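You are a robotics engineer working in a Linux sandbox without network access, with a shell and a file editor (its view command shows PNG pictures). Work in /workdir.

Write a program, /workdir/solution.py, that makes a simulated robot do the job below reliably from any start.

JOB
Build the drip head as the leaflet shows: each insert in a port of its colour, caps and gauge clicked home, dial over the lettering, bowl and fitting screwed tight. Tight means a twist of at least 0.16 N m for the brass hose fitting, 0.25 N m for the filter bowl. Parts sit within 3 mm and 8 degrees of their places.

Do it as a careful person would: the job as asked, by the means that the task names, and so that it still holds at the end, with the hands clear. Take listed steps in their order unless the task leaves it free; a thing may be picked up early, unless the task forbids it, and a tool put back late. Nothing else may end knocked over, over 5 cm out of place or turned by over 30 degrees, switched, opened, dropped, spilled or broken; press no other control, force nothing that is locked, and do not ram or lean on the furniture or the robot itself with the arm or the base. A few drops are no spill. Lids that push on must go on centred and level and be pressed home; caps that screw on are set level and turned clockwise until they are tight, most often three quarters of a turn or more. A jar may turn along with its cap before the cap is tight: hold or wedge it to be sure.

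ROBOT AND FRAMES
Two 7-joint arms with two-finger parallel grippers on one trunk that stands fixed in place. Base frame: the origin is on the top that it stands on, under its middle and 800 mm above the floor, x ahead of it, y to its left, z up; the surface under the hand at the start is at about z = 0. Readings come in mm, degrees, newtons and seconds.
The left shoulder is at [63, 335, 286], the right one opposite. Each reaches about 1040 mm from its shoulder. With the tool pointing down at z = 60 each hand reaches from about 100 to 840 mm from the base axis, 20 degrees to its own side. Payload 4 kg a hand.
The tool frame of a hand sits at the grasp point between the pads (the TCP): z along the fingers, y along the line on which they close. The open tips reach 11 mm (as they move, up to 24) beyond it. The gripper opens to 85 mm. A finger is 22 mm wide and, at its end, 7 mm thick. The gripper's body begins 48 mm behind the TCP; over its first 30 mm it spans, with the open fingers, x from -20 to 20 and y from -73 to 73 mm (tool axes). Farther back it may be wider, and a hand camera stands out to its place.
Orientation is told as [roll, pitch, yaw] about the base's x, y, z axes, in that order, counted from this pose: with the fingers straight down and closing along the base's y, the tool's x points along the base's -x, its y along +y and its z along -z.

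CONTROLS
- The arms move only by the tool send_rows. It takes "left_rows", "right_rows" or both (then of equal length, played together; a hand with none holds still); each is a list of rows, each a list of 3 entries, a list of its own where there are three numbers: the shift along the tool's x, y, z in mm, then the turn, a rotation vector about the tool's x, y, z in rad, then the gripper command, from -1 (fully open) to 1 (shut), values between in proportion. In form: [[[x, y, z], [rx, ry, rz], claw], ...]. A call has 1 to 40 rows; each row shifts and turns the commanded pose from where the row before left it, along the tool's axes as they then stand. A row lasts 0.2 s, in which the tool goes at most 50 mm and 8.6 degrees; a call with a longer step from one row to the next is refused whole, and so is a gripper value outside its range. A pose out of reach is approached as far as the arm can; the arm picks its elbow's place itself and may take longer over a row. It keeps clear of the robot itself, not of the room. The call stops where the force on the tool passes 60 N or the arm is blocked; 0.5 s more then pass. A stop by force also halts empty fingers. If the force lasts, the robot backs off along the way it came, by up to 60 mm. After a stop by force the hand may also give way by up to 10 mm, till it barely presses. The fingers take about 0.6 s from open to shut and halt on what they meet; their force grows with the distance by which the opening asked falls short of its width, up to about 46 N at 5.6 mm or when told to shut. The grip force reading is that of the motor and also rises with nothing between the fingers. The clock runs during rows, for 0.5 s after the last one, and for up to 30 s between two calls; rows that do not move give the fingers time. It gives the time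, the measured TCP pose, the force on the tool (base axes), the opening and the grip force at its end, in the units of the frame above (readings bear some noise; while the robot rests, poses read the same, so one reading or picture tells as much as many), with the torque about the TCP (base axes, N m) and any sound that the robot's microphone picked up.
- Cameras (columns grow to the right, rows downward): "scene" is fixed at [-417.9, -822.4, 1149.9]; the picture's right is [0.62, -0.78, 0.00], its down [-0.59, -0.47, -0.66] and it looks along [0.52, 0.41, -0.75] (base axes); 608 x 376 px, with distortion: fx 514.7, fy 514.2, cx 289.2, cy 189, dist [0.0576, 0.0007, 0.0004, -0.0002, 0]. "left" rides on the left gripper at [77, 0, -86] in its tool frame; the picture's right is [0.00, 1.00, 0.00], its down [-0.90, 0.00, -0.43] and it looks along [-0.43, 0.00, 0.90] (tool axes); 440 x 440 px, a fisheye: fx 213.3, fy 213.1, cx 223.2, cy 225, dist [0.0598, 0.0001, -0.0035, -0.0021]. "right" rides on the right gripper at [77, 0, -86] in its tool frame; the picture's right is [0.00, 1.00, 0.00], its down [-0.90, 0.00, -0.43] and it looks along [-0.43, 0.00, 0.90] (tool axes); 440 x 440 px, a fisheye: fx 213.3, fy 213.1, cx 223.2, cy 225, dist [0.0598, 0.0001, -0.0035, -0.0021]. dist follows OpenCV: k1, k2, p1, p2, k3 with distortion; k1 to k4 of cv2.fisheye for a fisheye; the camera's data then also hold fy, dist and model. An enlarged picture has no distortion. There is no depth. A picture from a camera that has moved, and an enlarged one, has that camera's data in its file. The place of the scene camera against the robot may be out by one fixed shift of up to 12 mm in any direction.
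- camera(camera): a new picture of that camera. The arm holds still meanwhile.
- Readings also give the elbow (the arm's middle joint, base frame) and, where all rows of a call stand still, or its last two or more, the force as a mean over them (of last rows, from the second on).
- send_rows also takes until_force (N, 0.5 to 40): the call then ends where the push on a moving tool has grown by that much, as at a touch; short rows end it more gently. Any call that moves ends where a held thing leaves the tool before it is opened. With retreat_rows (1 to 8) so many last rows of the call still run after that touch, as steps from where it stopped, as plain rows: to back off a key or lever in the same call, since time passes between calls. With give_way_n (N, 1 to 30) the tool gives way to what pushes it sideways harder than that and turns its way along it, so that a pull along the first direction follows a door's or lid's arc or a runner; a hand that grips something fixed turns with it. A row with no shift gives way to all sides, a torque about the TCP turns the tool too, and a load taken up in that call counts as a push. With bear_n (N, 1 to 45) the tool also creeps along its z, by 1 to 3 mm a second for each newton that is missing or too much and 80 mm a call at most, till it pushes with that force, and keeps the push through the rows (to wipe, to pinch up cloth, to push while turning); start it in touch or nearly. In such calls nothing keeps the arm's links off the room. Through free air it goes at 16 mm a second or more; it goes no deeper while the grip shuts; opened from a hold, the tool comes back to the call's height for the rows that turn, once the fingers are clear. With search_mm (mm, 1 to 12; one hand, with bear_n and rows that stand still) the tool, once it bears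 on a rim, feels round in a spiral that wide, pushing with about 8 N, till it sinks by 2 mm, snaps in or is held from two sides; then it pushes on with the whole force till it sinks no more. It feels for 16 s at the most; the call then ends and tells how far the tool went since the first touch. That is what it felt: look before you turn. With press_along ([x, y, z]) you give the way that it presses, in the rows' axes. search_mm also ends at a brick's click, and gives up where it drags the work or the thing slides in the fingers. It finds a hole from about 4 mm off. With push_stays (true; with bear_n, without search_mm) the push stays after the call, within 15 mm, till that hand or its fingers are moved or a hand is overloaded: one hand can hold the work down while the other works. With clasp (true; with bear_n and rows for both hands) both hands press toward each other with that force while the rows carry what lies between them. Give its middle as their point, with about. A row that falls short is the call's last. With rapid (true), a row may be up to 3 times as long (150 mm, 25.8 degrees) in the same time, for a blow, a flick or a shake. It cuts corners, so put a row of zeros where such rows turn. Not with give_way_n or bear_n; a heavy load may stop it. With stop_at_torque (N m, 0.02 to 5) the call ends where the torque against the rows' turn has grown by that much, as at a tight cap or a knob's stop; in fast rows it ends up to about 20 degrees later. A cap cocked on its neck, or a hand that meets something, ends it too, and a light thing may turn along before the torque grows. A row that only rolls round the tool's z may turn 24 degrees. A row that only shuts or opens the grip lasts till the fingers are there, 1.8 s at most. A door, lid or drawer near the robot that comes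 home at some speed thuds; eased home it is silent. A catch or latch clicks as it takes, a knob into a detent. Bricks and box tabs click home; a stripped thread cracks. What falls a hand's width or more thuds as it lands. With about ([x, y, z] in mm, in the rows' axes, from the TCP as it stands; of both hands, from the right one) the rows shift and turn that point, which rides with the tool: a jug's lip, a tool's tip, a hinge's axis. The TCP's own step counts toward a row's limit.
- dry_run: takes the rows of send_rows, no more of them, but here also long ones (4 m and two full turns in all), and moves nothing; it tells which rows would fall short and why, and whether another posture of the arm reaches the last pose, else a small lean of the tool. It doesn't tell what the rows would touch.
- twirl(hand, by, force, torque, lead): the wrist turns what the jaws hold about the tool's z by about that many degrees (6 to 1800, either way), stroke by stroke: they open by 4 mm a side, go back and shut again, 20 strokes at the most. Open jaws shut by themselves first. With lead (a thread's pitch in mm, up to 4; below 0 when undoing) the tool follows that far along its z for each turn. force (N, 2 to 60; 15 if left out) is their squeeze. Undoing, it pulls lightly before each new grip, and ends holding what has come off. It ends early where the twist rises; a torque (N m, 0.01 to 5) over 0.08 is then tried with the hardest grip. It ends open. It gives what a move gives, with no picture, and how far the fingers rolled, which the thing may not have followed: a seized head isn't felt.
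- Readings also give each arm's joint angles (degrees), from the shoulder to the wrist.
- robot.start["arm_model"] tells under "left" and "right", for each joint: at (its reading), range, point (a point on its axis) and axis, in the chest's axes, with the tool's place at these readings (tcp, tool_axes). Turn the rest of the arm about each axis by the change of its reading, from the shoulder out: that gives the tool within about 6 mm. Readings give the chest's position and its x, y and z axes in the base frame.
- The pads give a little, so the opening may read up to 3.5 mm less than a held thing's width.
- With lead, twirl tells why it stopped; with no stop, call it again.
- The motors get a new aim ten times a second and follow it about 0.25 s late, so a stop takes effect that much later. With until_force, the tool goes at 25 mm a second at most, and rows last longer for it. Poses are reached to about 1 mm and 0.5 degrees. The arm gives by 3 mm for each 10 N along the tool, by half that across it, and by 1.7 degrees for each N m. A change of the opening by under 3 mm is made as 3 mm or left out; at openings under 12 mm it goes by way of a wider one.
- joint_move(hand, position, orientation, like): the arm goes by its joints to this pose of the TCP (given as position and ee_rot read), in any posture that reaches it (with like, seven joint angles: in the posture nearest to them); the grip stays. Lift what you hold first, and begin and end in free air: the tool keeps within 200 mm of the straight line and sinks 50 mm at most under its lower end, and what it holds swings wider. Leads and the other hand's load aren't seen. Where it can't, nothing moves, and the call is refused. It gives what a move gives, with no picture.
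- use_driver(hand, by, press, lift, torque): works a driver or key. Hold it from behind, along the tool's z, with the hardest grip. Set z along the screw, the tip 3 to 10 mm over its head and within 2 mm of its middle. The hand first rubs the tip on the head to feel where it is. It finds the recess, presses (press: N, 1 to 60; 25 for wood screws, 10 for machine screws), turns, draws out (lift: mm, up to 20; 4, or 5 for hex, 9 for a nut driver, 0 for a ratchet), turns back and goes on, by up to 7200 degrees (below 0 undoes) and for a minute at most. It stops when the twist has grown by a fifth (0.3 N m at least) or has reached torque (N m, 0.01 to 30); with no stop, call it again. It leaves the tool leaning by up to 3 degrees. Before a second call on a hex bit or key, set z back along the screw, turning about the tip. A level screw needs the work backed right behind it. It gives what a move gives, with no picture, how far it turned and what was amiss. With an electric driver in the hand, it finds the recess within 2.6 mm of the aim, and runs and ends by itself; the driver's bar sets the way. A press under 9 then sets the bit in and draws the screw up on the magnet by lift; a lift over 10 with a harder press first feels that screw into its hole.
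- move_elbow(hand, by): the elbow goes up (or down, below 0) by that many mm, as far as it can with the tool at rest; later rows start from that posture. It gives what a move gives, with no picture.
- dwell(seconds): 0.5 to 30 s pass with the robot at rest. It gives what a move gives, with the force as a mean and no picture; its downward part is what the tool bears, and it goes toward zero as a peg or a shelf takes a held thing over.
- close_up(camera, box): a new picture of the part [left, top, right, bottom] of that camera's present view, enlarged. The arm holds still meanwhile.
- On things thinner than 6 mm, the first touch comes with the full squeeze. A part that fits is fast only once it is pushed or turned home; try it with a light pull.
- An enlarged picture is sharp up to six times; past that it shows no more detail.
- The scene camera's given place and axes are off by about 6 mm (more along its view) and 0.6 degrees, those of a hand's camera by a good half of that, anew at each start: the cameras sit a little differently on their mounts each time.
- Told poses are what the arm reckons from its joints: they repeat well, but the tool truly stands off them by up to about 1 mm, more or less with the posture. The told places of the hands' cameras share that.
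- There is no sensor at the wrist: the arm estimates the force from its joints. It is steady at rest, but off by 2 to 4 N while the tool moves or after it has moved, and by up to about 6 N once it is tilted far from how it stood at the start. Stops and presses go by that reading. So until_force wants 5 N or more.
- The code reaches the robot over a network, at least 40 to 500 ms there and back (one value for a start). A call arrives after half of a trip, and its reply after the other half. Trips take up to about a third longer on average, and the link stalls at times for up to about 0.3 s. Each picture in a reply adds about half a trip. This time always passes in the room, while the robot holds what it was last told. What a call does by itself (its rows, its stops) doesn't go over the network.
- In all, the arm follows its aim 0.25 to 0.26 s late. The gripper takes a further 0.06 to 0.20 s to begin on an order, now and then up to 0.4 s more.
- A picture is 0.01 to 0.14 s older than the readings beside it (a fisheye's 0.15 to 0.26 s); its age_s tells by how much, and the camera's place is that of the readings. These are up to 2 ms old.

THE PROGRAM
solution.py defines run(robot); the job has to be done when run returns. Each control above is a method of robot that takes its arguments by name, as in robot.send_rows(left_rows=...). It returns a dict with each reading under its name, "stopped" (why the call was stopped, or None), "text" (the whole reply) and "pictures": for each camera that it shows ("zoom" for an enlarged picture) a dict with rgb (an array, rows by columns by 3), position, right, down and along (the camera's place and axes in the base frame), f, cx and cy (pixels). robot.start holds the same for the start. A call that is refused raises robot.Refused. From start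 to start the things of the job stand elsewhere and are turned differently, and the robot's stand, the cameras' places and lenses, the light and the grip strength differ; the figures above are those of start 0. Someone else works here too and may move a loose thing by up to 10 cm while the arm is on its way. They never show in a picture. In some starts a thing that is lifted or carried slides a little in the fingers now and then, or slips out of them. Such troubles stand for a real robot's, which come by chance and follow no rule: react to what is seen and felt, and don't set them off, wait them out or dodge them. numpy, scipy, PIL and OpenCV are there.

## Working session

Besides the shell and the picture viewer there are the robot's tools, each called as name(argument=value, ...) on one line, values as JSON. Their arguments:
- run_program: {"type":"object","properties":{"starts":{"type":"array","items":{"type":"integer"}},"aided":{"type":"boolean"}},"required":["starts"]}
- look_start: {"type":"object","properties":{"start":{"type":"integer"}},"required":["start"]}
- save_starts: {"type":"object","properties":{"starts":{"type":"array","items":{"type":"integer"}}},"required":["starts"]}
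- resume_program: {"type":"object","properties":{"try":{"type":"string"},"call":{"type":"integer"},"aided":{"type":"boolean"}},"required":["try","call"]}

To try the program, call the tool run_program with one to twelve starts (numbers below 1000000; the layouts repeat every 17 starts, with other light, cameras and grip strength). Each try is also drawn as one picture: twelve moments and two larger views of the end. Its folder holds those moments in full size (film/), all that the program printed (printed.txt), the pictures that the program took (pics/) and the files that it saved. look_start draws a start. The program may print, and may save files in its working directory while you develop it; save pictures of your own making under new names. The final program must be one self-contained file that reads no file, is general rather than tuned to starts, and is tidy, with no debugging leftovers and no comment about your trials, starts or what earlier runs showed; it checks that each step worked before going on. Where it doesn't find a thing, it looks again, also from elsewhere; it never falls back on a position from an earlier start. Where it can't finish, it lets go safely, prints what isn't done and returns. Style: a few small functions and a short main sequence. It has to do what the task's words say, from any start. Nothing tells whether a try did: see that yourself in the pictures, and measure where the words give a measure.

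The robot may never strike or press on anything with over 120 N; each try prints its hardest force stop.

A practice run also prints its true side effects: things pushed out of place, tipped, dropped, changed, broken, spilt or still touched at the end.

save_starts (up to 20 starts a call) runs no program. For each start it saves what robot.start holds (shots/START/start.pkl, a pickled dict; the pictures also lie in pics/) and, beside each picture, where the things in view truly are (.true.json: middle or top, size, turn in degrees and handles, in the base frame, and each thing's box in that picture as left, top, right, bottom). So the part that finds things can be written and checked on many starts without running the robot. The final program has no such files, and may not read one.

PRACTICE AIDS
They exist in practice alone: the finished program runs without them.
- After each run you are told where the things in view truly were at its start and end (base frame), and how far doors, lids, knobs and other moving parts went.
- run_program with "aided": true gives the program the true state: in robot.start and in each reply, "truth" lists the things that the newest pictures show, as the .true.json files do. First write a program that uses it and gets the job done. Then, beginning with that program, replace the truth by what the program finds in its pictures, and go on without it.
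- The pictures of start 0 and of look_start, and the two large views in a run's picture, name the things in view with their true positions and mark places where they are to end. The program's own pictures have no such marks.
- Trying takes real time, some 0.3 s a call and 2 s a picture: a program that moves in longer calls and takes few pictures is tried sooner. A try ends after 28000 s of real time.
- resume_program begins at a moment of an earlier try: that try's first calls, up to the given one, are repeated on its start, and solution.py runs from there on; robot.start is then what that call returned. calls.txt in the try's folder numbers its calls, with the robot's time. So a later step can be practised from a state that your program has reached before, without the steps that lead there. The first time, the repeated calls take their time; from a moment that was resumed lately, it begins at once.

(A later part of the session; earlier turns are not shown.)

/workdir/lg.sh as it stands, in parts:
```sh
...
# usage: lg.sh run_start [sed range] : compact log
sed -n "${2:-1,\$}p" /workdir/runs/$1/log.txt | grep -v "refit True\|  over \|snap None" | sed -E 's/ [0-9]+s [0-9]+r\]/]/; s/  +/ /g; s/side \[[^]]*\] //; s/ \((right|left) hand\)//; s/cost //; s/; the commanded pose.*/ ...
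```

```bash
cd /workdir && f() { sed -E 's/ [0-9]+s [0-9]+r\]/]/; s/  +/ /g; s/ \((right|left) hand\)//; s/; the commanded pose.*//; s/\[ /[/g; s/side \[[^]]*\] //' | cut -c1-${1:-170}; }; grep -a -v "elbow\|refit True\|  over \|outlet" runs/045_start34/log.txt > /tmp/l34; grep -a -n ">>>" /tmp/l34 | cut -c1-100; n=$(grep -a -n "seal is not to be seen" /tmp/l34 | cut -d: -f1); sed -n "$((n-5)),$((n+3))p" /tmp/l34 | f; n=$(grep -a -n "insert is not to be seen" /tmp/l34 | cut -d: -f1); echo; sed -n "$((n-7)),$((n+3))p" /tmp/l34 | f;  n=$(grep -a -n "did not close" /tmp/l34 | cut -d: -f1); echo; sed -n "$((n-5)),$((n+60))p" /tmp/l34 | f 200
```

```text
29:[142 323s 411r] >>> Trying again: the seal is not to be seen in its seat.
147:[621 1481s 2139r] >>> Trying again: the green insert is not to be seen in its seat.
252:[948 2227s 2963r] >>> Trying again: the fingers did not close on the cap.
292:[1083 2556s 3320r] >>> Trying again: the right arm cannot bring the cap where it has to go.
298:[1202 2740s 3545r] >>> Trying again: neither hand gets at the cap.
331:[1392 3146s 4019r] >>> Trying again: neither hand gets at the cap.
337:[1503 3365s 4302r] >>> Trying again: neither hand gets at the cap.
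343:[1595 3544s 4553r] >>> Trying again: neither hand gets at the cap.
350:[1728 3862s 4937r] >>> Trying again: neither hand gets at the cap.
357:[1840 4084s 5224r] >>> Trying again: neither hand gets at the cap.
363:[1951 4303s 5512r] >>> Trying again: neither hand gets at the cap.
[126] seal [299.3 146.1 23.9] seat left cost 1.8 (#0, dry 0) t0y0 > t0y45 w26 r19
[127] inspect True n1 0.87 moved 0.5 err [0.8 1. -0.2] tilt 0 #3
[131] feel False went 45.4/45 F [-0.6 0.2 -0.6]
[132] grip 64>20 read 26.0 force 27.3
[142] seated False 1 [20.] z48.9 a27 err [3.4 3.3 -12.4] tilt 23 #5
[142] >>> Trying again: the seal is not to be seen in its seat.
[167] seated True 4 [92.] z62.2 a24 err [0.8 0.9 0.9] tilt 23 #8
[180] seated True 4 [94.] z61.8 a24 err [1. 0.7 0.5] tilt 23 #10
[193] ! None stopped in row 3: the held thing left the tool

[604] held 0.72 slid [-0.3 -0.3 -0.4] rot [0.2 -0.5 0. ] op 14.1 err [-0.1 2.6 -1.5] tilt 144 #64
[606] feel True went 6.4/17 F [-1.3 0.8 -1. ]
[608] held 0.76 slid [-0.1 -0. -0.8] rot [-0. -0.1 0. ] op 13.7 err [0.6 2.3 -1.5] tilt 140 #66
[612] feel True went 7.0/17 F [0.5 -0.5 -1.3]
[614] held 0.70 slid [0.1 -0. -0.7] rot [-0. 0.1 0. ] op 14.1 err [0.4 2.6 -1.3] tilt 130 #68
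[618] feel True went 7.5/17 F [1.2 -0.8 1.2]
[621] seated False 1 [-0. 27.] err [-30.3 -43.6 6.9] tilt 90 #70
[621] >>> Trying again: the green insert is not to be seen in its seat.
[652] seated True 4 [25. 40.] err [-29.9 -43.1 7. ] tilt 90 #73
[664] press leftt0y-90 79.2:-0 74.7:-1 70.8:1 [-2.8 -1.3 0.6] err [-28.9 -44. 7. ] tilt 90
[677] found green insert [305.5 -262.7 55. ] _ 0.78 err [1.5 0.3 -1. ] tilt 90

[939] DONE 13 cap
[941] cap [103. -424.4 14. ] seat left cost 6.6 (#0, dry 0) t51uy16 > t40dy-31 w28 r3.5
[942] inspect True n1 0.66 moved 1.6 err [0.8 -0.2 -0. ] tilt 90 #125
[946] short: clock: 2223.7 left_position: [124.1, -410.1, 36.7] left_ee_rot: [-22.4, 47.4, 6.1] left_force: [-3.5, -0.9, 0.6] left_moment: [0.23, -0.6, 0.22] left_opening: 34.9 left_grasp_force: 0.1 l
[946] feel False went 37.2/45 F [-3.5 -0.9 0.6]
[948] >>> Trying again: the fingers did not close on the cap.
[974] seated False 4 [7. 7.] err [1.4 50.3 0.5] tilt 0 #128
[977] STILL MISSING cap near [102.3 -425.9 13.9] [([108.0, -423.0, 14.0], 90)]
[980] cap [257.8 -377.7 27. ] seat right cost 5.2 (#0, dry 0) t60uy-94 > t30dy-165 w28 r7
[981] inspect True n1 0.65 moved 1.3 err [-0.1 0.5 0. ] tilt 90 #129
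[985] feel False went 44.8/45 F [-0.5 -3.2 -0.7]
[986] grip 42>22 read 27.9 force 22.7
[992] held 0.66 slid [-0.4 -0.2 1.2] rot [-0.1 -0.4 0.2] op 27.9 err [-0.8 0.4 -0.9] tilt 0 #130
[995] feel True went 32.1/36 F [0.1 -1.6 1.7]
[998] seated True 1 [73.] err [0.7 0.7 -0.5] tilt 0 #132
[1007] ! snap None
[1008] press rightt0y-165 84.7:-0 83.2:10 82.2:22 [-2.8 -1.3 22.4] err [0.2 1.2 -0.5] tilt 0
[1008] DONE 14 cap
[1011] cap [135.2 -514.8 14. ] lay right cost 12.3 (#0, dry 0) t15y8 > t15y-60 w28 r7
[1012] inspect True n1 0.73 moved 1.3 err [0.3 0.4 -0.1] tilt 90 #134
[1016] feel False went 44.4/45 F [0.9 -0.9 1.5]
[1017] grip 42>22 read 26.9 force 22.3
[1023] held 0.68 slid [0.3 0.3 1.2] rot [-0.2 0.1 0.1] op 26.9 err [1. 0.3 -0.7] tilt 90 #135
[1027] feel True went 9.0/16 F [-1.1 -1.2 -0.3]
[1033] unwind right None
[1036] cap [139. -608.4 14. ] seat right cost 5.1 (#0, dry 0) t52uy-53 > t40dy135 w28 r7
[1037] inspect False n1 0.54 moved 5.5 err [-0.2 -0.5 0. ] tilt 90 #136
[1039] cap [135.6 -610.2 14. ] seat right cost 5.1 (#0, dry 0) t51uy-56 > t40dy135 w28 r7
[1040] inspect True n2 0.67 moved 1.7 err [0.1 -0. -0.1] tilt 90 #137
[1044] feel False went 45.8/45 F [-1.2 -1. 0. ]
[1045] grip 42>22 read 27.9 force 22.3
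[1050] held 0.49 slid [-0.5 -0.6 0.6] rot [0.4 -0.6 -0.1] op 27.9 err [-0.1 1.1 -0.8] tilt 0 #138
[1052] feel True went 30.7/36 F [-0.3 0.6 -0.6]
[1055] seated True 1 [72.] err [-0. 1.2 -0.5] tilt 0 #140
[1064] ! snap None
[1065] press rightt0y150 83.6:2 83.4:16 82.2:28 [-4.2 -1.2 28.2] err [0.1 0.8 -0.5] tilt 0
[1065] DONE 15 cap
[1067] cap [159.7 -463.2 14. ] stand right cost 11.2 (#0, dry 0) t42dy157 > t50uy60 w28 r7
[1068] inspect False n1 0.72 moved 71.0 err [-15.3 4.9 -1.6] tilt 88 #142
[1071] cap [156.5 -464.8 13.7] lay right cost 13.5 (#0, dry 0) t18uy-14 > t20uy-105 w28 r7
[1072] inspect False n2 0.62 moved 68.3 err [-0.6 1.3 -1. ] tilt 88 #143
[1075] cap [157.7 -465.1 13.6] stand right cost 11.0 (#0, dry 0) t27uy-14 > t60dy105 w28 r7
[1076] inspect True n3 0.65 moved 1.7 err [0.8 0.9 -1. ] tilt 88 #144
[1080] feel False went 45.5/45 F [1.9 -1.3 -0.6]
[1081] grip 42>22 read 27.5 force 22.5
[1083] >>> Trying again: the right arm cannot bring the cap where it has to go.
[1089] feel True went 29.4/57 F [0.4 0.6 1.1]
[1125] seated False 4 [6. 9.] err [50.2 0.8 0.5] tilt 0 #147
[1137] found cap [102.4 -424.9 11.7] _ 0.56 err [0.8 0.9 -2.2] tilt 90
[1137] found cap [160. -464.9 14. ] _ 0.52 err [0.7 1.2 -0.9] tilt 87
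[1202] noway 21 63 left hand would fall short: row 13, 14 (row 13: the arm would meet the robot's body; short by 28.0 mm and 0.0 degrees; no clear posture reaches the last pose from here)
[1202] >>> Trying again: neither hand gets at the cap.
[1229] seated False 4 [6. 9.] err [50.2 0.9 0.5] tilt 0 #154
[1229] STILL MISSING cap near [102.4 -424.9 11.7] [([108.0, -423.0, 14.0], 90)]
[1231] cap [160. -464.9 14. ] stand right cost 12.2 (#0, dry 0) t41dy159 > t50uy60 w28 r7
[1232] inspect False n1 0.72 moved 70.2 err [-15.6 4.8 -1.7] tilt 87 #155
[1235] cap [157.2 -464.9 13.6] lay right cost 14.8 (#0, dry 0) t17uy-12 > t18uy91 w28 r7
[1236] inspect True n2 0.62 moved 2.3 err [-13.8 4.2 -1.8] tilt 87 #156
[1240] feel False went 45.8/45 F [1.3 -0.5 -0.6]
[1241] grip 42>22 read 27.5 force 22.4
[1245] held 0.46 slid [-0.1 -0.1 1.5] rot [0.1 -0.4 0.1] op 27.5 err [-0.5 -13.8 -2.2] tilt 91 #157
[1248] feel True went 10.1/16 F [-0.1 -0.7 3.3]
[1257] cap [337.2 -413.1 27. ] stand right cost 12.9 (#2, dry 4) t40uy-90 > t50dy90 w28 r7
[1258] inspect False n1 0.72 moved 69.7 err [0.1 0.4 0.1] tilt 90 #158
[1263] cap [343.2 -413.6 26.9] stand right cost 15.0 (#0, dry 1) t28dy-89 > t60uy75 w28 r7
[1264] inspect True n2 0.74 moved 0.3 err [0.3 0.5 -0.1] tilt 90 #159
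```

```bash
cd /workdir && wc -l src/*.py && cat src/10_base.py src/30_arm.py
```

```text
  119 src/10_base.py
   65 src/20_outline.py
  294 src/30_arm.py
  169 src/40_sight.py
  141 src/50_world.py
  235 src/55_find.py
  219 src/60_bench.py
  222 src/65_plan.py
  360 src/70_work.py
   58 src/80_main.py
 1882 total
"""Builds the drip head of the leaflet with two arms and their hand cameras.

Lengths are in mm and angles in degrees. A pose is a 4x4 matrix in the base frame. A part's
own frame has its origin in the middle of its foot and z along its axis.
"""
import contextlib
import functools
import itertools

import cv2
import numpy as np
from numpy.linalg import inv, norm
from scipy import ndimage, optimize
from scipy.spatial.transform import Rotation

X, Y, Z = np.eye(3)
FLAT = X + Y


class Trouble(Exception):
    """A step did not work out."""


# ---------------------------------------------------------------- geometry

def unit(v):
    return v / np.maximum(norm(v, axis=-1, keepdims=True), 1e-9)


def pose(place=(0, 0, 0), axes=np.eye(3)):
    T = np.eye(4)
    T[:3, :3], T[:3, 3] = axes, place
    return T


def turn(axis, degrees=1.0):
    return pose(axes=Rotation.from_rotvec(np.multiply(axis, degrees), degrees=True).as_matrix())


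def rotvec(T):
    return Rotation.from_matrix(T[:3, :3]).as_rotvec(degrees=True)


def raised(T, height):
    return pose(height * Z) @ T


def pivoted(T, frame, axis, angles):
    """The pose T, turned by each of the angles about an axis of another frame."""
    return [frame @ turn(axis, a) @ inv(frame) @ T for a in angles]


def carry(T, points):
    """Points moved by one pose, or by each of a stack of poses."""
    return np.asarray(points, float) @ np.swapaxes(T[..., :3, :3], -1, -2) + T[..., None, :3, 3]


def angle(a, b):
    return np.degrees(np.arccos(np.clip(np.sum(unit(a) * unit(b), axis=-1), -1, 1)))


def compass(direction):
    """The angle of a direction about z, counted from x."""
    return np.degrees(np.arctan2(direction[..., 1], direction[..., 0]))


def swing(a, b):
    """The shortest turn that takes direction a to direction b."""
    return turn(unit(np.cross(a, b)), angle(a, b))


def lattice(xs, ys, zs):
    return np.array(list(itertools.product(xs, ys, zs)), float)


def patch(reach, step):
    """A level square of points round the origin."""
    line = np.arange(-reach, reach + step / 2, step)
    return lattice(line, line, [0])


def rectangle(x, y, heights):
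    """The corners of a rectangle of those half sizes round the z axis, at each of the heights."""
    return lattice((-x, x), (-y, y), heights)


def rod(start, end, radius):
    """A solid cylinder: its pose, radius and half length."""
    start, end = np.array(start, float), np.array(end, float)
    way = end - start
    return (pose((start + end) / 2) @ swing(Z, way if way[2] >= 0 else -way),
            np.array([radius, norm(way) / 2]))


def box(low, high):
    """A solid box: its pose and half sizes."""
    return pose(np.add(low, high) / 2), np.subtract(high, low) / 2


def placed(T, solids):
    return [(T @ frame, half) for frame, half in solids]


def distance(points, solids):
    """The signed distance from each point to the nearest of the solids."""
    flat = points.reshape(-1, 3).T
    nearest = np.full(flat.shape[1], 1e3)
    for frame, half in solids:
        local = frame[:3, :3].T @ flat - (frame[:3, 3] @ frame[:3, :3])[:, None]
        if len(half) == 2:
            local = np.array([np.sqrt(local[0] ** 2 + local[1] ** 2), local[2]])
        over = np.abs(local) - half[:, None]
        gaps = np.sqrt((np.maximum(over, 0) ** 2).sum(0)) + np.minimum(over.max(0), 0)
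        nearest = np.minimum(nearest, gaps)
    return nearest.reshape(points.shape[:-1])


def nearby(solids, points, margin):
    return [solid for solid in solids if distance(points, [solid]).min() < margin]
# ---------------------------------------------------------------- the robot

DOWN = turn(Y, 180)
SHOULDERS = {"left": np.array([60., 330., 286.]), "right": np.array([60., -330., 286.])}
UPPER_ARM, FOREARM, WRIST_TO_TCP = 421, 314, 310
EASY_POSTURE = [-60, 13, 0, 85, 0, 82, -30]
FULL_OPENING = 85.0
TRUNK = [rod((0, 0, 0), (0, 0, 100), 49), box((-85, -35, 85), (70, 35, 115)),
         rod((-10, 0, 100), (-190, 0, 800), 32)]
TRUNK += [rod(s * FLAT, s + (0, 0, 50), 49) for s in SHOULDERS.values()]
TRUNK += [rod(s - (0, 0, 60), s + (0, 0, 50), 66) for s in SHOULDERS.values()]


def tip_reach(opening):
    """How far the finger tips stand out beyond the TCP."""
    return np.sqrt(57.15 ** 2 - (opening / 2 - 5.5) ** 2) - 33.15


def finger_points(opening):
    """Points on the two fingers, in the tool's frame."""
    inner, tip = opening / 2, tip_reach(opening)
    one = np.vstack([lattice(np.linspace(-11, 11, 5), (inner, inner + 7), [tip]),
                     lattice((-11, 0, 11), (inner, inner + 7), tip - np.array([9, 18, 28, 37])),
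                     lattice((-8, 8), [inner + 13], tip - np.array([7, 17, 27, 37]))])
    return np.vstack([one, one * (1, -1, 1)])


def finger_solids(opening):
    """The fingers, their links and the palm as boxes that hide what is behind them."""
    inner, tip = opening / 2, tip_reach(opening)
    one = [box((-11.5, inner - 0.3, tip - 38), (11.5, inner + 8, tip + 0.5)),
           box((-9, inner, tip - 38), (9, inner + 14, tip - 5)),
           box((-18, inner - 2, tip - 100), (18, inner + 33, tip - 37))]
    return one + placed(turn(Z, 180), one) + [box((-21, -42, -100), (21, 42, -47))]


def body_points(opening):
    """Points on the rest of the hand, its camera and the wrist, in the tool's frame."""
    inner, tip = opening / 2, tip_reach(opening)
    knuckle, hinge = np.array([inner + 32, tip - 45]), np.array([62 + inner / 4, tip - 95])
    link = [(x, side * y, z) for y, z in np.linspace(knuckle, hinge, 5)
            for x in (-17, 0, 17) for side in (-1, 1)]
    ring = np.radians(np.arange(0, 360, 30))
    profile = (38, 100), (38, 130), (39, 165), (39, 200), (42, 240), (55, 280), (58, 325)
    wrist = [(r * np.cos(a), r * np.sin(a), -z) for a in ring for r, z in profile]
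    return np.vstack([link, wrist,
                      lattice((-14, 14), (-inner - 16, -inner, inner, inner + 16), [tip - 42]),
                      lattice((-20, 20), (-28, -10, 10, 28), (-48, -65, -82)),
                      lattice([63], (-13, 0, 13), [-93]), lattice([85], (-13, 0, 13), [-83]),
                      lattice([98], (-13, 0, 13), [-106]),
                      lattice((-54, -32), (-16, 0, 16), (-83, -119)),
                      lattice((50, 77), (-45, -22, 0, 22, 45), (-130, -168))])


def clearance(tools, points, solids):
    """For each tool pose, the least gap between points on the hand and the solids."""
    points = carry(tools, points)
    return distance(points, nearby(solids, points.reshape(-1, 3)[::13], 50)).min(-1)


def forearm(side, tools, swivel=0):
    """For each tool pose, the wrist and the elbow, which is up or swung aside by the swivel."""
    shoulder, wrist = SHOULDERS[side], tools[..., :3, 3] - WRIST_TO_TCP * tools[..., :3, 2]
    out, span = unit(wrist - shoulder), norm(wrist - shoulder, axis=-1, keepdims=True)
    middle = (span ** 2 + UPPER_ARM ** 2 - FOREARM ** 2) / (2 * span)
    rise = np.sqrt(np.maximum(UPPER_ARM ** 2 - middle ** 2, 0))
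    aside = unit(np.cross(out, Z))
    up = unit(np.cross(aside, out) + np.tan(np.radians(swivel)) * aside)
    return wrist, shoulder + middle * out + rise * up


def forearm_gap(side, tools, solids):
    """For each tool pose, the least gap between the forearm and the solids."""
    points = np.vstack([np.linspace(*forearm(side, tools, swivel), 7) for swivel in (-35, 0, 35)])
    return distance(points, nearby(solids, points[:3], 150)).min(0) - 50


def strain(side, tools):
    """For each tool pose, how near the arm comes to its limits: 0 at ease, 1 at a limit."""
    wrist, elbow = forearm(side, tools)
    out = wrist - SHOULDERS[side]
    span, behind = norm(out, axis=-1), -out[..., 0] / 60 - 0.5
    roll = angle(tools[..., :3, 1], np.cross(out, Z))
    return np.max([(300 - span) / 50, (span - 660) / 66, behind, (roll - 145) / 30,
                   (angle(wrist - elbow, tools[..., :3, 2]) - 85) / 27, 0 * span], axis=0)


def tilt_and_yaw(tool):
    """The inverse of `tool_pose`."""
    tilt = swing(-Z, tool[:3, 2])
    return rotvec(tilt), rotvec(tilt.T @ pose(axes=tool[:3, :3]) @ DOWN)[2]


def tool_pose(place, yaw=0.0, tilt=(0, 0, 0)):
    """The tool pointing down, turned by the yaw and then tilted by a rotation vector."""
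    return pose(place) @ turn(tilt) @ turn(Z, yaw) @ DOWN


def camera_pose(picture):
    u, _, v = np.linalg.svd(np.column_stack([picture[axis] for axis in ("right", "down", "along")]))
    return pose(picture["position"], u @ v)


class Hand:
    """One arm: its commanded pose, its last readings and its camera's correction."""

    def __init__(self, robot, side):
        self.robot, self.side = robot, side
        self.asked = FULL_OPENING
        self.mount = np.eye(4)
        self.load = np.zeros((0, 3))
        self.failures = []
        self.bearing = self.clicked = False
        self.aim = np.eye(4)
        self.note(robot.start)
        self.lens = robot.start["pictures"][side]
        self.camera = inv(self.pose) @ camera_pose(self.lens)

    def note(self, reply, touching=False):
        """Takes in a reply; the aim follows the arm where the two have parted."""
        self.reply = reply
        self.clicked |= "snap" in reply.get("heard", "")
        angles = Rotation.from_euler("xyz", self.read("ee_rot"), degrees=True)
        self.pose = pose(self.read("position"), angles.as_matrix()) @ DOWN
        off = inv(self.aim) @ self.pose
        parted = norm(off[:3, 3]) > 2.0 or norm(rotvec(off)) > 1.2
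        if reply["stopped"] or (parted and not touching):
            self.aim = self.pose
        return reply

    def read(self, name):
        return np.array(self.reply[f"{self.side}_{name}"], float)

    def rows(self, path, step, step_turn=8.0, step_down=16.0):
        """The rows that lead from the present aim through the poses."""
        rows, now = [], self.aim
        for goal in path:
            leg = inv(now) @ goal
            spin = rotvec(leg)
            count = 1 + int(max(norm(leg[:3, 3]) / step, norm(spin) / step_turn,
                                (now - goal)[2, 3] / step_down))
            for k in range(count):
                shift = turn(spin, k / count)[:3, :3].T @ leg[:3, 3] / count
                rows.append([shift.tolist(), np.radians(spin / count).tolist(),
                             1 - 2 * self.asked / FULL_OPENING])
            now = goal
        return rows

    def send(self, path, step=40.0, touching=False, **options):
        """Moves through the poses; tells why the move stopped early, if it did."""
        rows, self.aim = self.rows(path, step), path[-1]
        for first in range(0, len(rows), 40):
            reply = self.robot.send_rows(**{f"{self.side}_rows": rows[first:first + 40]}, **options)
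            if reply["stopped"]:
                break
        return self.note(reply, touching)["stopped"]

    def move(self, *path, step=40.0):
        """Moves through free air."""
        stopped = self.send(path + path[-1:], step)
        if stopped and "left the tool" in stopped and not len(self.load):
            stopped = self.send(path + path[-1:], step)
        if stopped:
            raise Trouble(f"the {self.side} arm was stopped: {stopped}")

    def settle(self, goal):
        """Moves to a pose and makes up for what the arm lags behind its aim."""
        self.move(goal, step=15)
        for _ in range(2):
            miss = goal[:3, 3] - self.pose[:3, 3]
            if norm(miss[:2]) > 0.4:
                self.move(pose(miss) @ self.aim)

    def feel(self, shift, force=7):
        """Moves slowly until it touches something; tells whether it did."""
        stopped = self.send([pose(shift) @ self.aim] * 2, step=4, until_force=force)
        if stopped and "left the tool" in stopped and len(self.load):
            raise Trouble(f"the part slipped out of the {self.side} hand")
        return bool(stopped)

    def grip(self, opening):
        """Drives the fingers to an opening; tells the one at which they stop."""
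        self.asked = float(np.clip(opening, 0, FULL_OPENING))
        self.send([self.aim], touching=True)
        return self.read("opening")

    def reaches(self, path):
        rows = self.rows(path, 4000, 170, 4000)
        return "fall short" not in self.robot.dry_run(**{f"{self.side}_rows": rows})["text"]

    def look(self, points):
        """An enlarged picture that takes in the points."""
        local = carry(inv(self.pose @ self.camera @ self.mount), points)
        bent = np.radians(angle(local, Z))[:, None]
        bent *= 1 + self.lens["dist"][0] * bent ** 2
        pixels = self.lens["f"] * bent * unit(local[:, :2]) + (self.lens["cx"], self.lens["cy"])
        size = len(self.lens["rgb"])
        half = np.clip(np.ptp(pixels, axis=0).max() / 2, size / 12, size / 3)
        middle = np.clip((pixels.min(0) + pixels.max(0)) / 2, half, size - half)
        bounds = np.concatenate([middle - half, middle + half]).round().astype(int)
        reply = self.robot.close_up(camera=self.side, box=bounds.tolist())
        return View(reply["pictures"]["zoom"], self)

    @property
    def twisted(self):
        """Whether the arm has drifted into a posture that leaves its joints little room."""
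        return (abs(self.read("joint angles")[[0, 2, 4]]) > (135, 95, 125)).any()

    def raise_elbow(self):
        """Brings the elbow back up if the arm has let it sink."""
        sunk = forearm(self.side, self.pose)[1][2] - self.read("elbow")[2]
        if sunk > 25:
            with contextlib.suppress(self.robot.Refused):
                self.note(self.robot.move_elbow(hand=self.side, by=sunk))

    def unwind(self, place, yaw):
        """Goes by the joints to a pose in free air, in the arm's easy posture."""
        for _ in range(6):
            with contextlib.suppress(self.robot.Refused):
                self.note(self.robot.joint_move(hand=self.side, position=place,
                                                orientation=[0, 0, yaw], like=EASY_POSTURE))
                self.aim = self.pose
                return

    def solids(self):
        """The arm as an obstacle to the other one."""
        tip, elbow = self.pose[:3, 3], self.read("elbow")
        wrist = tip - WRIST_TO_TCP * self.pose[:3, 2]
        return [rod(SHOULDERS[self.side], elbow, 55), rod(elbow, wrist, 55), rod(wrist, tip, 90)]

    def crossings(self, start, goal, height, bulge):
        """Ways between two poses at a height, round the shoulder; the least wound one first."""
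        shoulder = SHOULDERS[self.side]
        ends = np.array([start[:3, 3], goal[:3, 3]]) - shoulder
        radius, bearing = np.hypot(*ends.T[:2]), compass(ends)
        (tilt0, yaw0), (tilt1, yaw1) = tilt_and_yaw(start), tilt_and_yaw(goal)
        sense = 1 if self.side == "left" else -1
        wound = sense * self.read("joint angles")[[4, 6]].sum() + bearing[1] - bearing[0]
        spin = (yaw1 - yaw0 + 180) % 360 - 180
        for spin in sorted((spin, spin - 360, spin + 360), key=lambda s: abs(wound - s))[:2]:
            path = []
            for t in np.linspace(0, 1, 9):
                place = (1 - t) * ends[0] + t * ends[1] + bulge * np.sin(np.pi * t) * X
                place[:2] *= max(1, min(*radius, 260) / np.hypot(*place[:2]))
                place += shoulder
                place[2] = max(place[2], height)
                path.append(tool_pose(place, yaw0 + t * spin, (1 - t) * tilt0 + t * tilt1))
            yield [start, *path, goal]

    def gaps(self, path, solids):
        """For each leg of a path, the least gap between the arm, with its load, and the solids."""
        tools = np.array([pose((1 - t) * a[:3, 3] + t * b[:3, 3], b[:3, :3])
                          for a, b in zip(path, path[1:]) for t in np.arange(1, 7) / 6])
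        points = np.vstack([finger_points(self.asked)[::4], body_points(self.asked), self.load])
        gaps = np.minimum(clearance(tools, points, solids), forearm_gap(self.side, tools, solids))
        return gaps.reshape(-1, 6).min(1)

    def outlet(self, tool, solids):
        """The tool pose or, under an overhang, one beside it from which the hand can rise."""
        least, rise = min(self.gaps([tool, tool], solids).min(), 4) - 1, max(290 - tool[2, 3], 0)
        shifts = patch(120, 30)
        asides = np.array([pose(shift) @ tool for shift in shifts])
        costs = norm(shifts, axis=1) * (1 + 2 * strain(self.side, asides) ** 4)
        for aside in asides[np.argsort(costs)]:
            path = [tool, aside, raised(aside, rise / 2), raised(aside, rise)]
            if self.gaps(path, solids).min() > least:
                return aside
        return tool

    def travel(self, goal, solids, then=()):
        """Goes over the solids to a pose, if those in `then` are in reach from there.

        Roomy ways are preferred to tight ones, and low ones to high ones. Tells whether it arrived.
        """
        self.raise_elbow()
        first, last = self.outlet(self.aim, solids), self.outlet(goal, solids)
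        start = min(self.gaps([first, first], solids).min(), 2) - 2
        heights = np.unique(np.maximum(min(self.aim[2, 3], goal[2, 3]), (0, 150, 200, 260, 340)))
        rooms = (12, np.inf), (5, 12)
        for (least, most), height, bulge in itertools.product(rooms, heights, (0, 70)):
            for path in self.crossings(first, last, height, bulge):
                up, *across, down, aside = self.gaps(path + [goal], solids)
                if (up > start and least < min(across) <= most and min(down, aside) > 0
                        and self.reaches([*path, goal, *then])):
                    self.move(*path, goal)
                    self.raise_elbow()
                    return np.allclose(self.aim, goal, atol=(0.04, 0.04, 0.04, 5))
        return False

    def wariness(self, tools):
        """For each tool pose, how much it is like those in which the hand has had trouble."""
        apart = norm(tools[:, None] - np.reshape(self.failures, (-1, 4, 4)), axis=2)
        alike = apart < (0.6, 0.6, 0.4, 40)
        return (alike[..., 3] + 2 * alike.all(-1)).sum(1)
```

```bash
cd /workdir && cat src/50_world.py src/60_bench.py
```

```text
# ---------------------------------------------------------------- the kit and the bench

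HUES = {"red": 2, "green": 127, "blue": 221}


class Kind:
    """A sort of part. A colour is a hue and a saturation; `middle` is the height of the middle.

    Its colour shows at its `marks`. Each of its `bars` (a pose, a half length and a width) is a
    line across which it can be gripped, and its `ends` are the ways up in which it fits its seat.
    """

    def __init__(self, name, count, colour, middle, *pieces):
        self.name, self.count, self.colour, self.middle = name, count, colour, middle
        self.shape = Shape(*pieces)
        self.height = max(carry(frame, [z * Z + r * X for r, z in profile])[:, 2].max()
                          for frame, profile, _ in pieces)
        frame, profile, _ = pieces[0]
        self.radius = max(r for r, _ in profile)
        self.step = 1 + self.radius / 7
        across, along = 0.4 * self.radius, 0.4 * min(middle, self.height - middle)
        self.marks = rectangle(across, across, (middle - along, middle + along))
        low, *_, high = [z for r, z in profile if r > 0.85 * self.radius]
        self.bars = [(frame @ pose((low + high) / 2 * Z), (high - low) / 2, 2 * self.radius)]
        self.ends = [np.eye(4)]
        if len(pieces) == 1:
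            endwise = pose(self.height / 2 * Z) @ turn(Y, 90) @ turn(Z, 90)
            self.bars.append((endwise, max(profile[-1][0], 3), self.height))
            if profile[0][0] == profile[-1][0]:
                self.ends.append(pose(self.height * Z) @ turn(Y, 180))

    def lying(self, heading):
        """On its side with its middle over the origin and its top toward the heading."""
        lift = 10 if self is GAUGE else self.radius
        return turn(Z, heading + 180) @ pose(lift * Z) @ turn(Y, -90) @ pose(-self.middle * Z)

    def rests(self):
        """The ways in which it can be at rest, as far as its outline tells them apart."""
        standing = range(0, 180, 10) if self is GAUGE else [0]
        lying = range(0, 360 // len(self.ends), 15)
        on_rim = pose(22 * Z) @ turn(Y, -70) @ turn(Z, 90) @ pose(-self.middle * Z)
        groups = [[turn(Z, heading) for heading in standing],
                  [self.lying(heading) for heading in lying],
                  [turn(Z, heading) @ on_rim for heading in lying]]
        return groups[:{SEAL: 1, GAUGE: 3}.get(self, 2)]


SEAL = Kind("seal", 1, (17, 0.45), 3, turned([(27, 0), (27, 6)], [(20.3, 6)]))
SEAL.marks = np.array([turn(Z, a)[:3, 0] * 23.6 + 6 * Z for a in range(0, 360, 45)])
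STRAINER = Kind("strainer", 1, GREY, 14, turned([(6.8, 0), (8, 1.2), (8, 26.8), (6.8, 28)]))
STRAINER.step = 1.5
SCREEN = Kind("screen", 1, GREY, 25, turned([(13.45, 0), (13.45, 50)], [(10, 0), (10, 50)]))
FITTING = Kind("fitting", 1, (43, 0.5), 16, turned(
    [(16.7, 0), (16.7, 32), (8, 32), (8, 41.8), (6.3, 44), (8, 46.7), (8, 56.3), (6.8, 58)]))
BOWL = Kind("bowl", 1, (183, 0.25), 37, turned(
    [(26.6, 0), (26.6, 66), (26, 71), (19, 74.3), (10, 76.5), (2, 77.2)], [(21.5, 0), (26, 71)]))
INSERTS = {name: Kind(f"{name} insert", 2, (hue, 0.22), 14,
                      turned([(6.1, 0), (7, 0.9), (7, 27.1), (6.1, 28)]))
           for name, hue in HUES.items()}
CAP = Kind("cap", 6, BLACK, 16.5, turned(
    [(14, 0), (14, 30.9), (12, 33), (2.4, 33), (2.4, 39.6), (3.3, 39.6), (2, 47)]))
GAUGE = Kind("gauge", 1, GREY, 49,
             turned([(22, -10), (22, 10)], frame=pose(49 * Z) @ turn(Y, -90)),
             turned([(5, 0), (5, 15), (7, 15), (7, 27)]))
GAUGE.bars += [(pose(19 * Z), 6, 15), (pose(49 * Z) @ turn(Z, 90), 12, 20)]
STEMS = {FITTING: (38, 56, FITTING.colour), GAUGE: (4, 22, FITTING.colour), CAP: (38, 44, BLACK)}

# The manifold's frame has its origin on the table under the gauge's socket and y toward the inlet.
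DECK = 49.0
PORTS = lattice((-25, 25), (-147.5, -97.5, -47.5), [0])
SOCKET, BOSS, INLET = lattice([0], (0, 76.3, 146.3), [0])
PORT = [(10.6, DECK), (10.6, 63.2)], [(8.15, 63.2), (14.5, DECK), (18.6, DECK)]
MANIFOLD = Shape(
    *[turned(*PORT, pose(port)) for port in PORTS],
    turned([(9.9, DECK), (9.9, 65.4)], [(6.1, 65.4)], pose(SOCKET)),
    turned([(19.5, DECK), (19.5, 65.7), (18, 67.6), (8.85, 67.6), (8.85, 84.4)], (), pose(BOSS)),
    turned([(11.5, DECK), (11.5, 63.5)], [(9.3, 63.5)], pose(INLET)))

# What parts can rest on, and what stands about, in the manifold's frame.
TABLE = box((-520, -590, -100), (700, 1200, 0))
BOARD = box((-112.5, -351, 0), (108.5, 356, 13))
BLOCK = box((-48, -173, 0), (48, 173, DECK))
RAILS = box((-15, 273, 0), (15, 336, 21))
HOLDER = rod((64.5, 226, 0), (64.5, 226, 30), 15)
LEANING = [(pose((x, 0, 0)) @ turn(Y, 27) @ frame, half) for x, (frame, half) in (
    (129, box((0, -325, -10), (150, 116, 310))),
    (119, box((0, 130, -10), (200, 400, 420))), (104, box((0, 130, 35), (200, 400, 420))),
    (93, box((0, 352, -10), (100, 520, 220))), (86, box((0, 352, 35), (100, 520, 220))))]
WATERING_CAN = [rod((325, -378, 30), (128, -402, 274), 30), box((300, -470, 0), (600, -300, 300)),
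                rod((160, -398, 230), (300, -385, 260), 15)]
TOOLS = [rod((22, 578, 0), (22, 578, 60), 46), box((-102, 497, 0), (-68, 600, 35)),
         box((-130, 570, 0), (-40, 790, 45))]
BEHIND = [rod((135, 642, 0), (135, 642, 200), 75), box((190, 500, 0), (600, 900, 200)),
          box((260, -300, 0), (600, 500, 350))]
SCENERY = LEANING + WATERING_CAN + TOOLS + BEHIND

# The spray bottle beyond the end of the board; in its own frame the nozzle points along -y.
SPRAYER = [rod((0, -17, 0), (0, -17, 105), 26), rod((0, 17, 0), (0, 17, 105), 26),
           rod((0, 0, 0), (0, 0, 135), 26), rod((0, 0, 0), (0, 0, 190), 18),
           box((-14, -59, 185), (14, 41, 224)), box((-9, -47, 145), (9, -28, 190))]


def ground(points, floors):
    """The points, put down on the highest of the floors beneath them."""
    points = points * FLAT
    for frame, half in floors:
        top = frame[2, 3] + half[2]
        over = distance(points * FLAT + (top - 0.01) * Z, [(frame, half)]) < 0
        points[over, 2] = np.maximum(points[over, 2], top)
    return points


class Part:
    """A part, where it is, how sure that is, and where it has been put down so far."""

    def __init__(self, kind, T, score=1.0):
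        self.kind, self.pose, self.score = kind, T, score
        self.stops = []

    @property
    def centre(self):
        return carry(self.pose, [self.kind.middle * Z])[0]

    @property
    def stands(self):
        return self.pose[2, 2] > 0.8

    @property
    def solids(self):
        return placed(self.pose, self.kind.shape.solids)

    def corners(self, margin):
        """The corners of a box round it."""
        side = self.kind.radius + margin
        return carry(self.pose, rectangle(side, side, (0, self.kind.height)))

    def overlaps(self, other):
        return min(distance(carry(a.pose, a.kind.marks), b.solids).min()
                   for a, b in ((self, other), (other, self))) < 0.5


# ---------------------------------------------------------------- what the robot knows

ALL_ROUND = (135, 45, -45, -135)
UNEXPLORED = [box((100, -900, -100), (900, 900, 240)), box((450, -900, 0), (900, 900, 300))]


def all_round(height, x, y):
    return [(yaw, height, x, y) for yaw in ALL_ROUND]


class Bench:
    """The two hands and what is known about the things in front of them.

    `origin` is the manifold's pose at the start. The poses of fitted parts are told in the
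    manifold's frame. `part` and `move` are those under way.
    """

    def __init__(self, robot):
        self.hands = [Hand(robot, "left"), Hand(robot, "right")]
        self.scenery = TRUNK + UNEXPLORED
        self.loose, self.fitted, self.doubted, self.sprayer = [], [], [], []
        self.manifold = self.origin = self.part = self.move = None
        self.surveys = 0

    @property
    def floors(self):
        if self.origin is None:
            return []
        return placed(self.origin, [TABLE, BOARD, RAILS]) + placed(self.manifold, [BLOCK])

    def obstacles(self, but=None):
        """Everything but the floors."""
        def solids(parts):
            return [solid for part in parts if part is not but for solid in part.solids]

        if self.manifold is None:
            return self.scenery
        built = placed(self.manifold, MANIFOLD.solids + [BLOCK] + solids(self.fitted))
        return self.scenery + built + solids(self.loose)

    def screens(self, but=None):
        """What is taken to hide a part from a camera: all obstacles but the gauge's holder."""
        return [solid for solid in self.obstacles(but) if solid is not self.scenery[-1]]

    def travel(self, hand, goal, then=(), but=None):
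        """Takes a hand to a pose, once the other one is out of the way."""
        other = self.hands[hand is self.hands[0]]
        if not other.bearing:
            self.park(other)
        if hand.twisted and not len(hand.load):
            self.park(hand)
        return hand.travel(goal, self.obstacles(but) + self.floors + other.solids(), then)

    def park(self, hand):
        """Takes an empty hand up and aside, and leaves its arm in an easy posture."""
        side = 1 if hand.side == "left" else -1
        place, yaw = [260, 676 * side, 370], -90 * side
        there = (norm(hand.aim[:3, 3] - place) < 30
                 or hand.travel(tool_pose(place, yaw), self.obstacles() + self.floors))
        if not there:
            hand.feel((370 - hand.aim[2, 3]) * Z, 12)
        if hand.pose[2, 3] > 300 and (hand.twisted or not there):
            hand.unwind(place, yaw)
        if norm(hand.aim[:3, 3] - place) > 30:
            raise Trouble(f"the {hand.side} arm finds no way to its resting place")

    def photograph(self, ys, xs=(180, 380)):
        """Views of the bench from high up, from each of these places along it."""
        views = []
        for k, y in sorted(enumerate(ys), key=lambda stop: (stop[1] > 0, abs(stop[1]))):
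            hand, side = (self.hands[0], 1) if y > 0 else (self.hands[1], -1)
            if self.travel(hand, tool_pose((250 + 70 * (k % 2), y - 77 * side, 330), -90 * side)):
                views += [hand.look(rectangle(120, 120, [20]) + (x, y, 0)) for x in xs]
        return views

    def surround(self, spot, stations, hand=None):
        """Views of a spot; a station is a yaw, a height and the reach of the view in x and y."""
        hand = hand or min(self.hands, key=lambda h: abs(norm(spot - SHOULDERS[h.side]) - 520))
        out, views = unit((spot - SHOULDERS[hand.side]) * FLAT), []
        places = [spot * FLAT + back * out for back in sorted(range(-200, 200, 10), key=abs)]
        hand.asked = FULL_OPENING
        for yaw, height, x, y in stations:
            tools = np.array([tool_pose(p + height * Z, yaw + compass(-out)) for p in places])
            if self.travel(hand, tools[np.argmin(np.maximum(strain(hand.side, tools), 0.3))]):
                views.append(hand.look(places[0] + rectangle(x, y, [40])))
        return views

    def find_manifold(self):
        for hand in self.hands:
            hand.move(raised(hand.aim, 360 - hand.aim[2, 3]))
        views = []
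        for ys in ((0, -200, -400), (100, 300, 500, -100, -300, -500, -700)):
            views += self.photograph(ys)
            found = find_manifold(views)
            if found is not None:
                return self.lay_out(found)
        raise Trouble("the manifold is nowhere to be seen")

    def lay_out(self, manifold):
        self.manifold = self.origin = manifold
        self.scenery = TRUNK + self.sprayer + placed(manifold, SCENERY + [HOLDER])

    def find_sprayer(self):
        place = carry(self.origin @ BOARD[0], [(0, -BOARD[1][1] - 70, 0)])[0] * FLAT
        self.sprayer = find_sprayer(self.surround(place, all_round(330, 130, 130)), place)
        self.lay_out(self.origin)

    def calibrate(self):
        """Looks at the manifold from all round, near and far, to correct each camera's mount."""
        line, fits = carry(self.manifold, lattice([0], range(-60, 160, 10), [0])), []
        stations = all_round(150, 45, 95) + [(yaw, 310, 45, 140) for yaw in (-60, 60)]
        for hand in self.hands[::-1]:
            spot = line[np.argmin(np.maximum(norm(line - SHOULDERS[hand.side], axis=1), 690))]
            fits.append(fit_mount(hand, self.surround(spot, stations, hand), self.manifold))
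        self.lay_out(fits[0])

    def refit(self, views, place, screens=(), reach=5, turns=range(-2, 3)):
        """Corrects the manifold's pose by views of a place on it; tells whether they show it."""
        if not views:
            return False
        shape = Shape(*MANIFOLD.pieces, *[(seat.pose @ frame, *rest) for seat in self.fitted
                                          for frame, *rest in seat.kind.shape.pieces])
        frame, step = self.manifold @ pose(place + DECK * Z), 1 + reach / 55
        screens = [*screens, *placed(self.manifold, shape.solids)]
        tries = pivoted(self.manifold, frame, Z, turns)
        moved = shifted(shape, tries, views, patch(reach, step), screens, 0.6 * step)
        spread = 2, 2, 0.02, 0.01, 0.01, 0.15 * len(views)
        fits = [refine(shape, start, views, frame, spread, screens, (1.5 * step, 1, 0.6))
                for start in (self.manifold, moved)]
        scores = [np.mean([match(shape, fit, view, screens) for view in views]) for fit in fits]
        if max(scores) > 0.3:
            self.manifold = fits[np.argmax(scores)]
        return max(scores) > 0.3

    def follow_manifold(self):
        """Finds the manifold anew, near where it was, in views of the whole of it."""
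        views = self.surround(self.manifold[:3, 3], all_round(300, 110, 210))
        self.refit(views, SOCKET, reach=110, turns=np.arange(-30, 31, 1.5))

    def examine(self, place):
        """Views of a place on the manifold from all round."""
        views = self.surround(carry(self.manifold, [place])[0], all_round(210, 50, 50))
        if not self.refit(views, place):
            raise Trouble("the manifold is not where it was")
        return views

    def missing(self, kind):
        return kind.count - sum(part.kind is kind for part in self.loose + self.fitted)

    def doubts(self, part):
        """How often a part has given trouble in the place where it is."""
        return sum(other.kind is part.kind and other.overlaps(part) for other in self.doubted)

    def spots(self, kind, standing, views, middle, reach):
        """The places in the views at which a part of that kind could be at rest."""
        holstered = kind is GAUGE and standing
        if holstered:
            spots = carry(self.origin @ HOLDER[0], patch(4, 2))
        else:
            xs, ys = np.arange(-480, 260, kind.step), np.arange(-590, 700, kind.step)
            spots = carry(self.origin, lattice(xs, ys, [0]))
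        spots = spots[norm((spots - middle) * FLAT, axis=1) < reach]
        shown = sum((view.shows(spots) for view in views), np.zeros(len(spots)))
        spots = ground(spots[shown > 0], self.floors)
        return spots if holstered else spots[distance(spots + 8 * Z, self.obstacles()) > 4]

    def has_room(self, part):
        """Whether a part could be there, for all that is known of other things."""
        gap = distance(part.centre, self.obstacles())
        free = part.kind is SEAL or gap > min(part.kind.radius / 2, 8)
        return free and not any(map(part.overlaps, self.loose))

    def detect(self, views, middle, reach, least):
        """Looks in the views for the parts whose places are not known, the plainest kinds first."""
        for group in ([SEAL, BOWL, FITTING, *INSERTS.values()], [CAP, GAUGE, SCREEN], [STRAINER]):
            found, screens = [], self.screens()
            for kind in filter(self.missing, group):
                for lying, rests in enumerate(kind.rests()):
                    spots = self.spots(kind, not lying, views, middle, reach)
                    for part in candidates(kind, rests, spots, views, screens):
                        part.score *= 0.7 if lying and kind in (SCREEN, STRAINER) else 1
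                        part.score *= 0.85 ** min(self.doubts(part), 2)
                        found.append(part)
            for part in sorted(found, key=lambda part: -part.score):
                if part.score > least and self.missing(part.kind) and self.has_room(part):
                    self.loose.append(part)

    def survey(self):
        """Finds all loose parts anew; after the first time, farther out and from other places."""
        for hand in self.hands:
            hand.grip(FULL_OPENING)
        far, xs = (550, (-20, 180, 380)) if self.surveys else (450, (180, 380))
        ys = self.origin[1, 3] + np.arange(-far, far + 1, 100) + (0, 50, -25, 25)[self.surveys % 4]
        views = self.photograph(ys, xs)
        self.surveys += 1
        self.loose = []
        self.detect(views, self.origin[:3, 3], far + 110, 0.25)
        return views

    def search(self, place):
        """Looks round a place for the parts whose places are not known."""
        self.detect(self.surround(place, all_round(280, 115, 115)), place, 150, 0.42)

    def choose(self, kind):
        """The loose part to go on with: one already moved, or the freest, or what hems that in."""
        def merit(part):
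            room = min(distance(part.centre, self.obstacles(part)), 50)
            return 100 * bool(part.stops) + 50 * part.score - 30 * self.doubts(part) + room

        if not any(part.kind is kind for part in self.loose):
            self.survey()
        part = max((part for part in self.loose if part.kind is kind), key=merit, default=None)
        if not part:
            raise Trouble(f"no loose {kind.name} is to be seen")
        close = [other for other in self.loose if self.doubts(part) > self.doubts(other) + 1
                 and distance(part.centre, other.solids) < kind.radius + 40]
        return (close + [part])[0]
```

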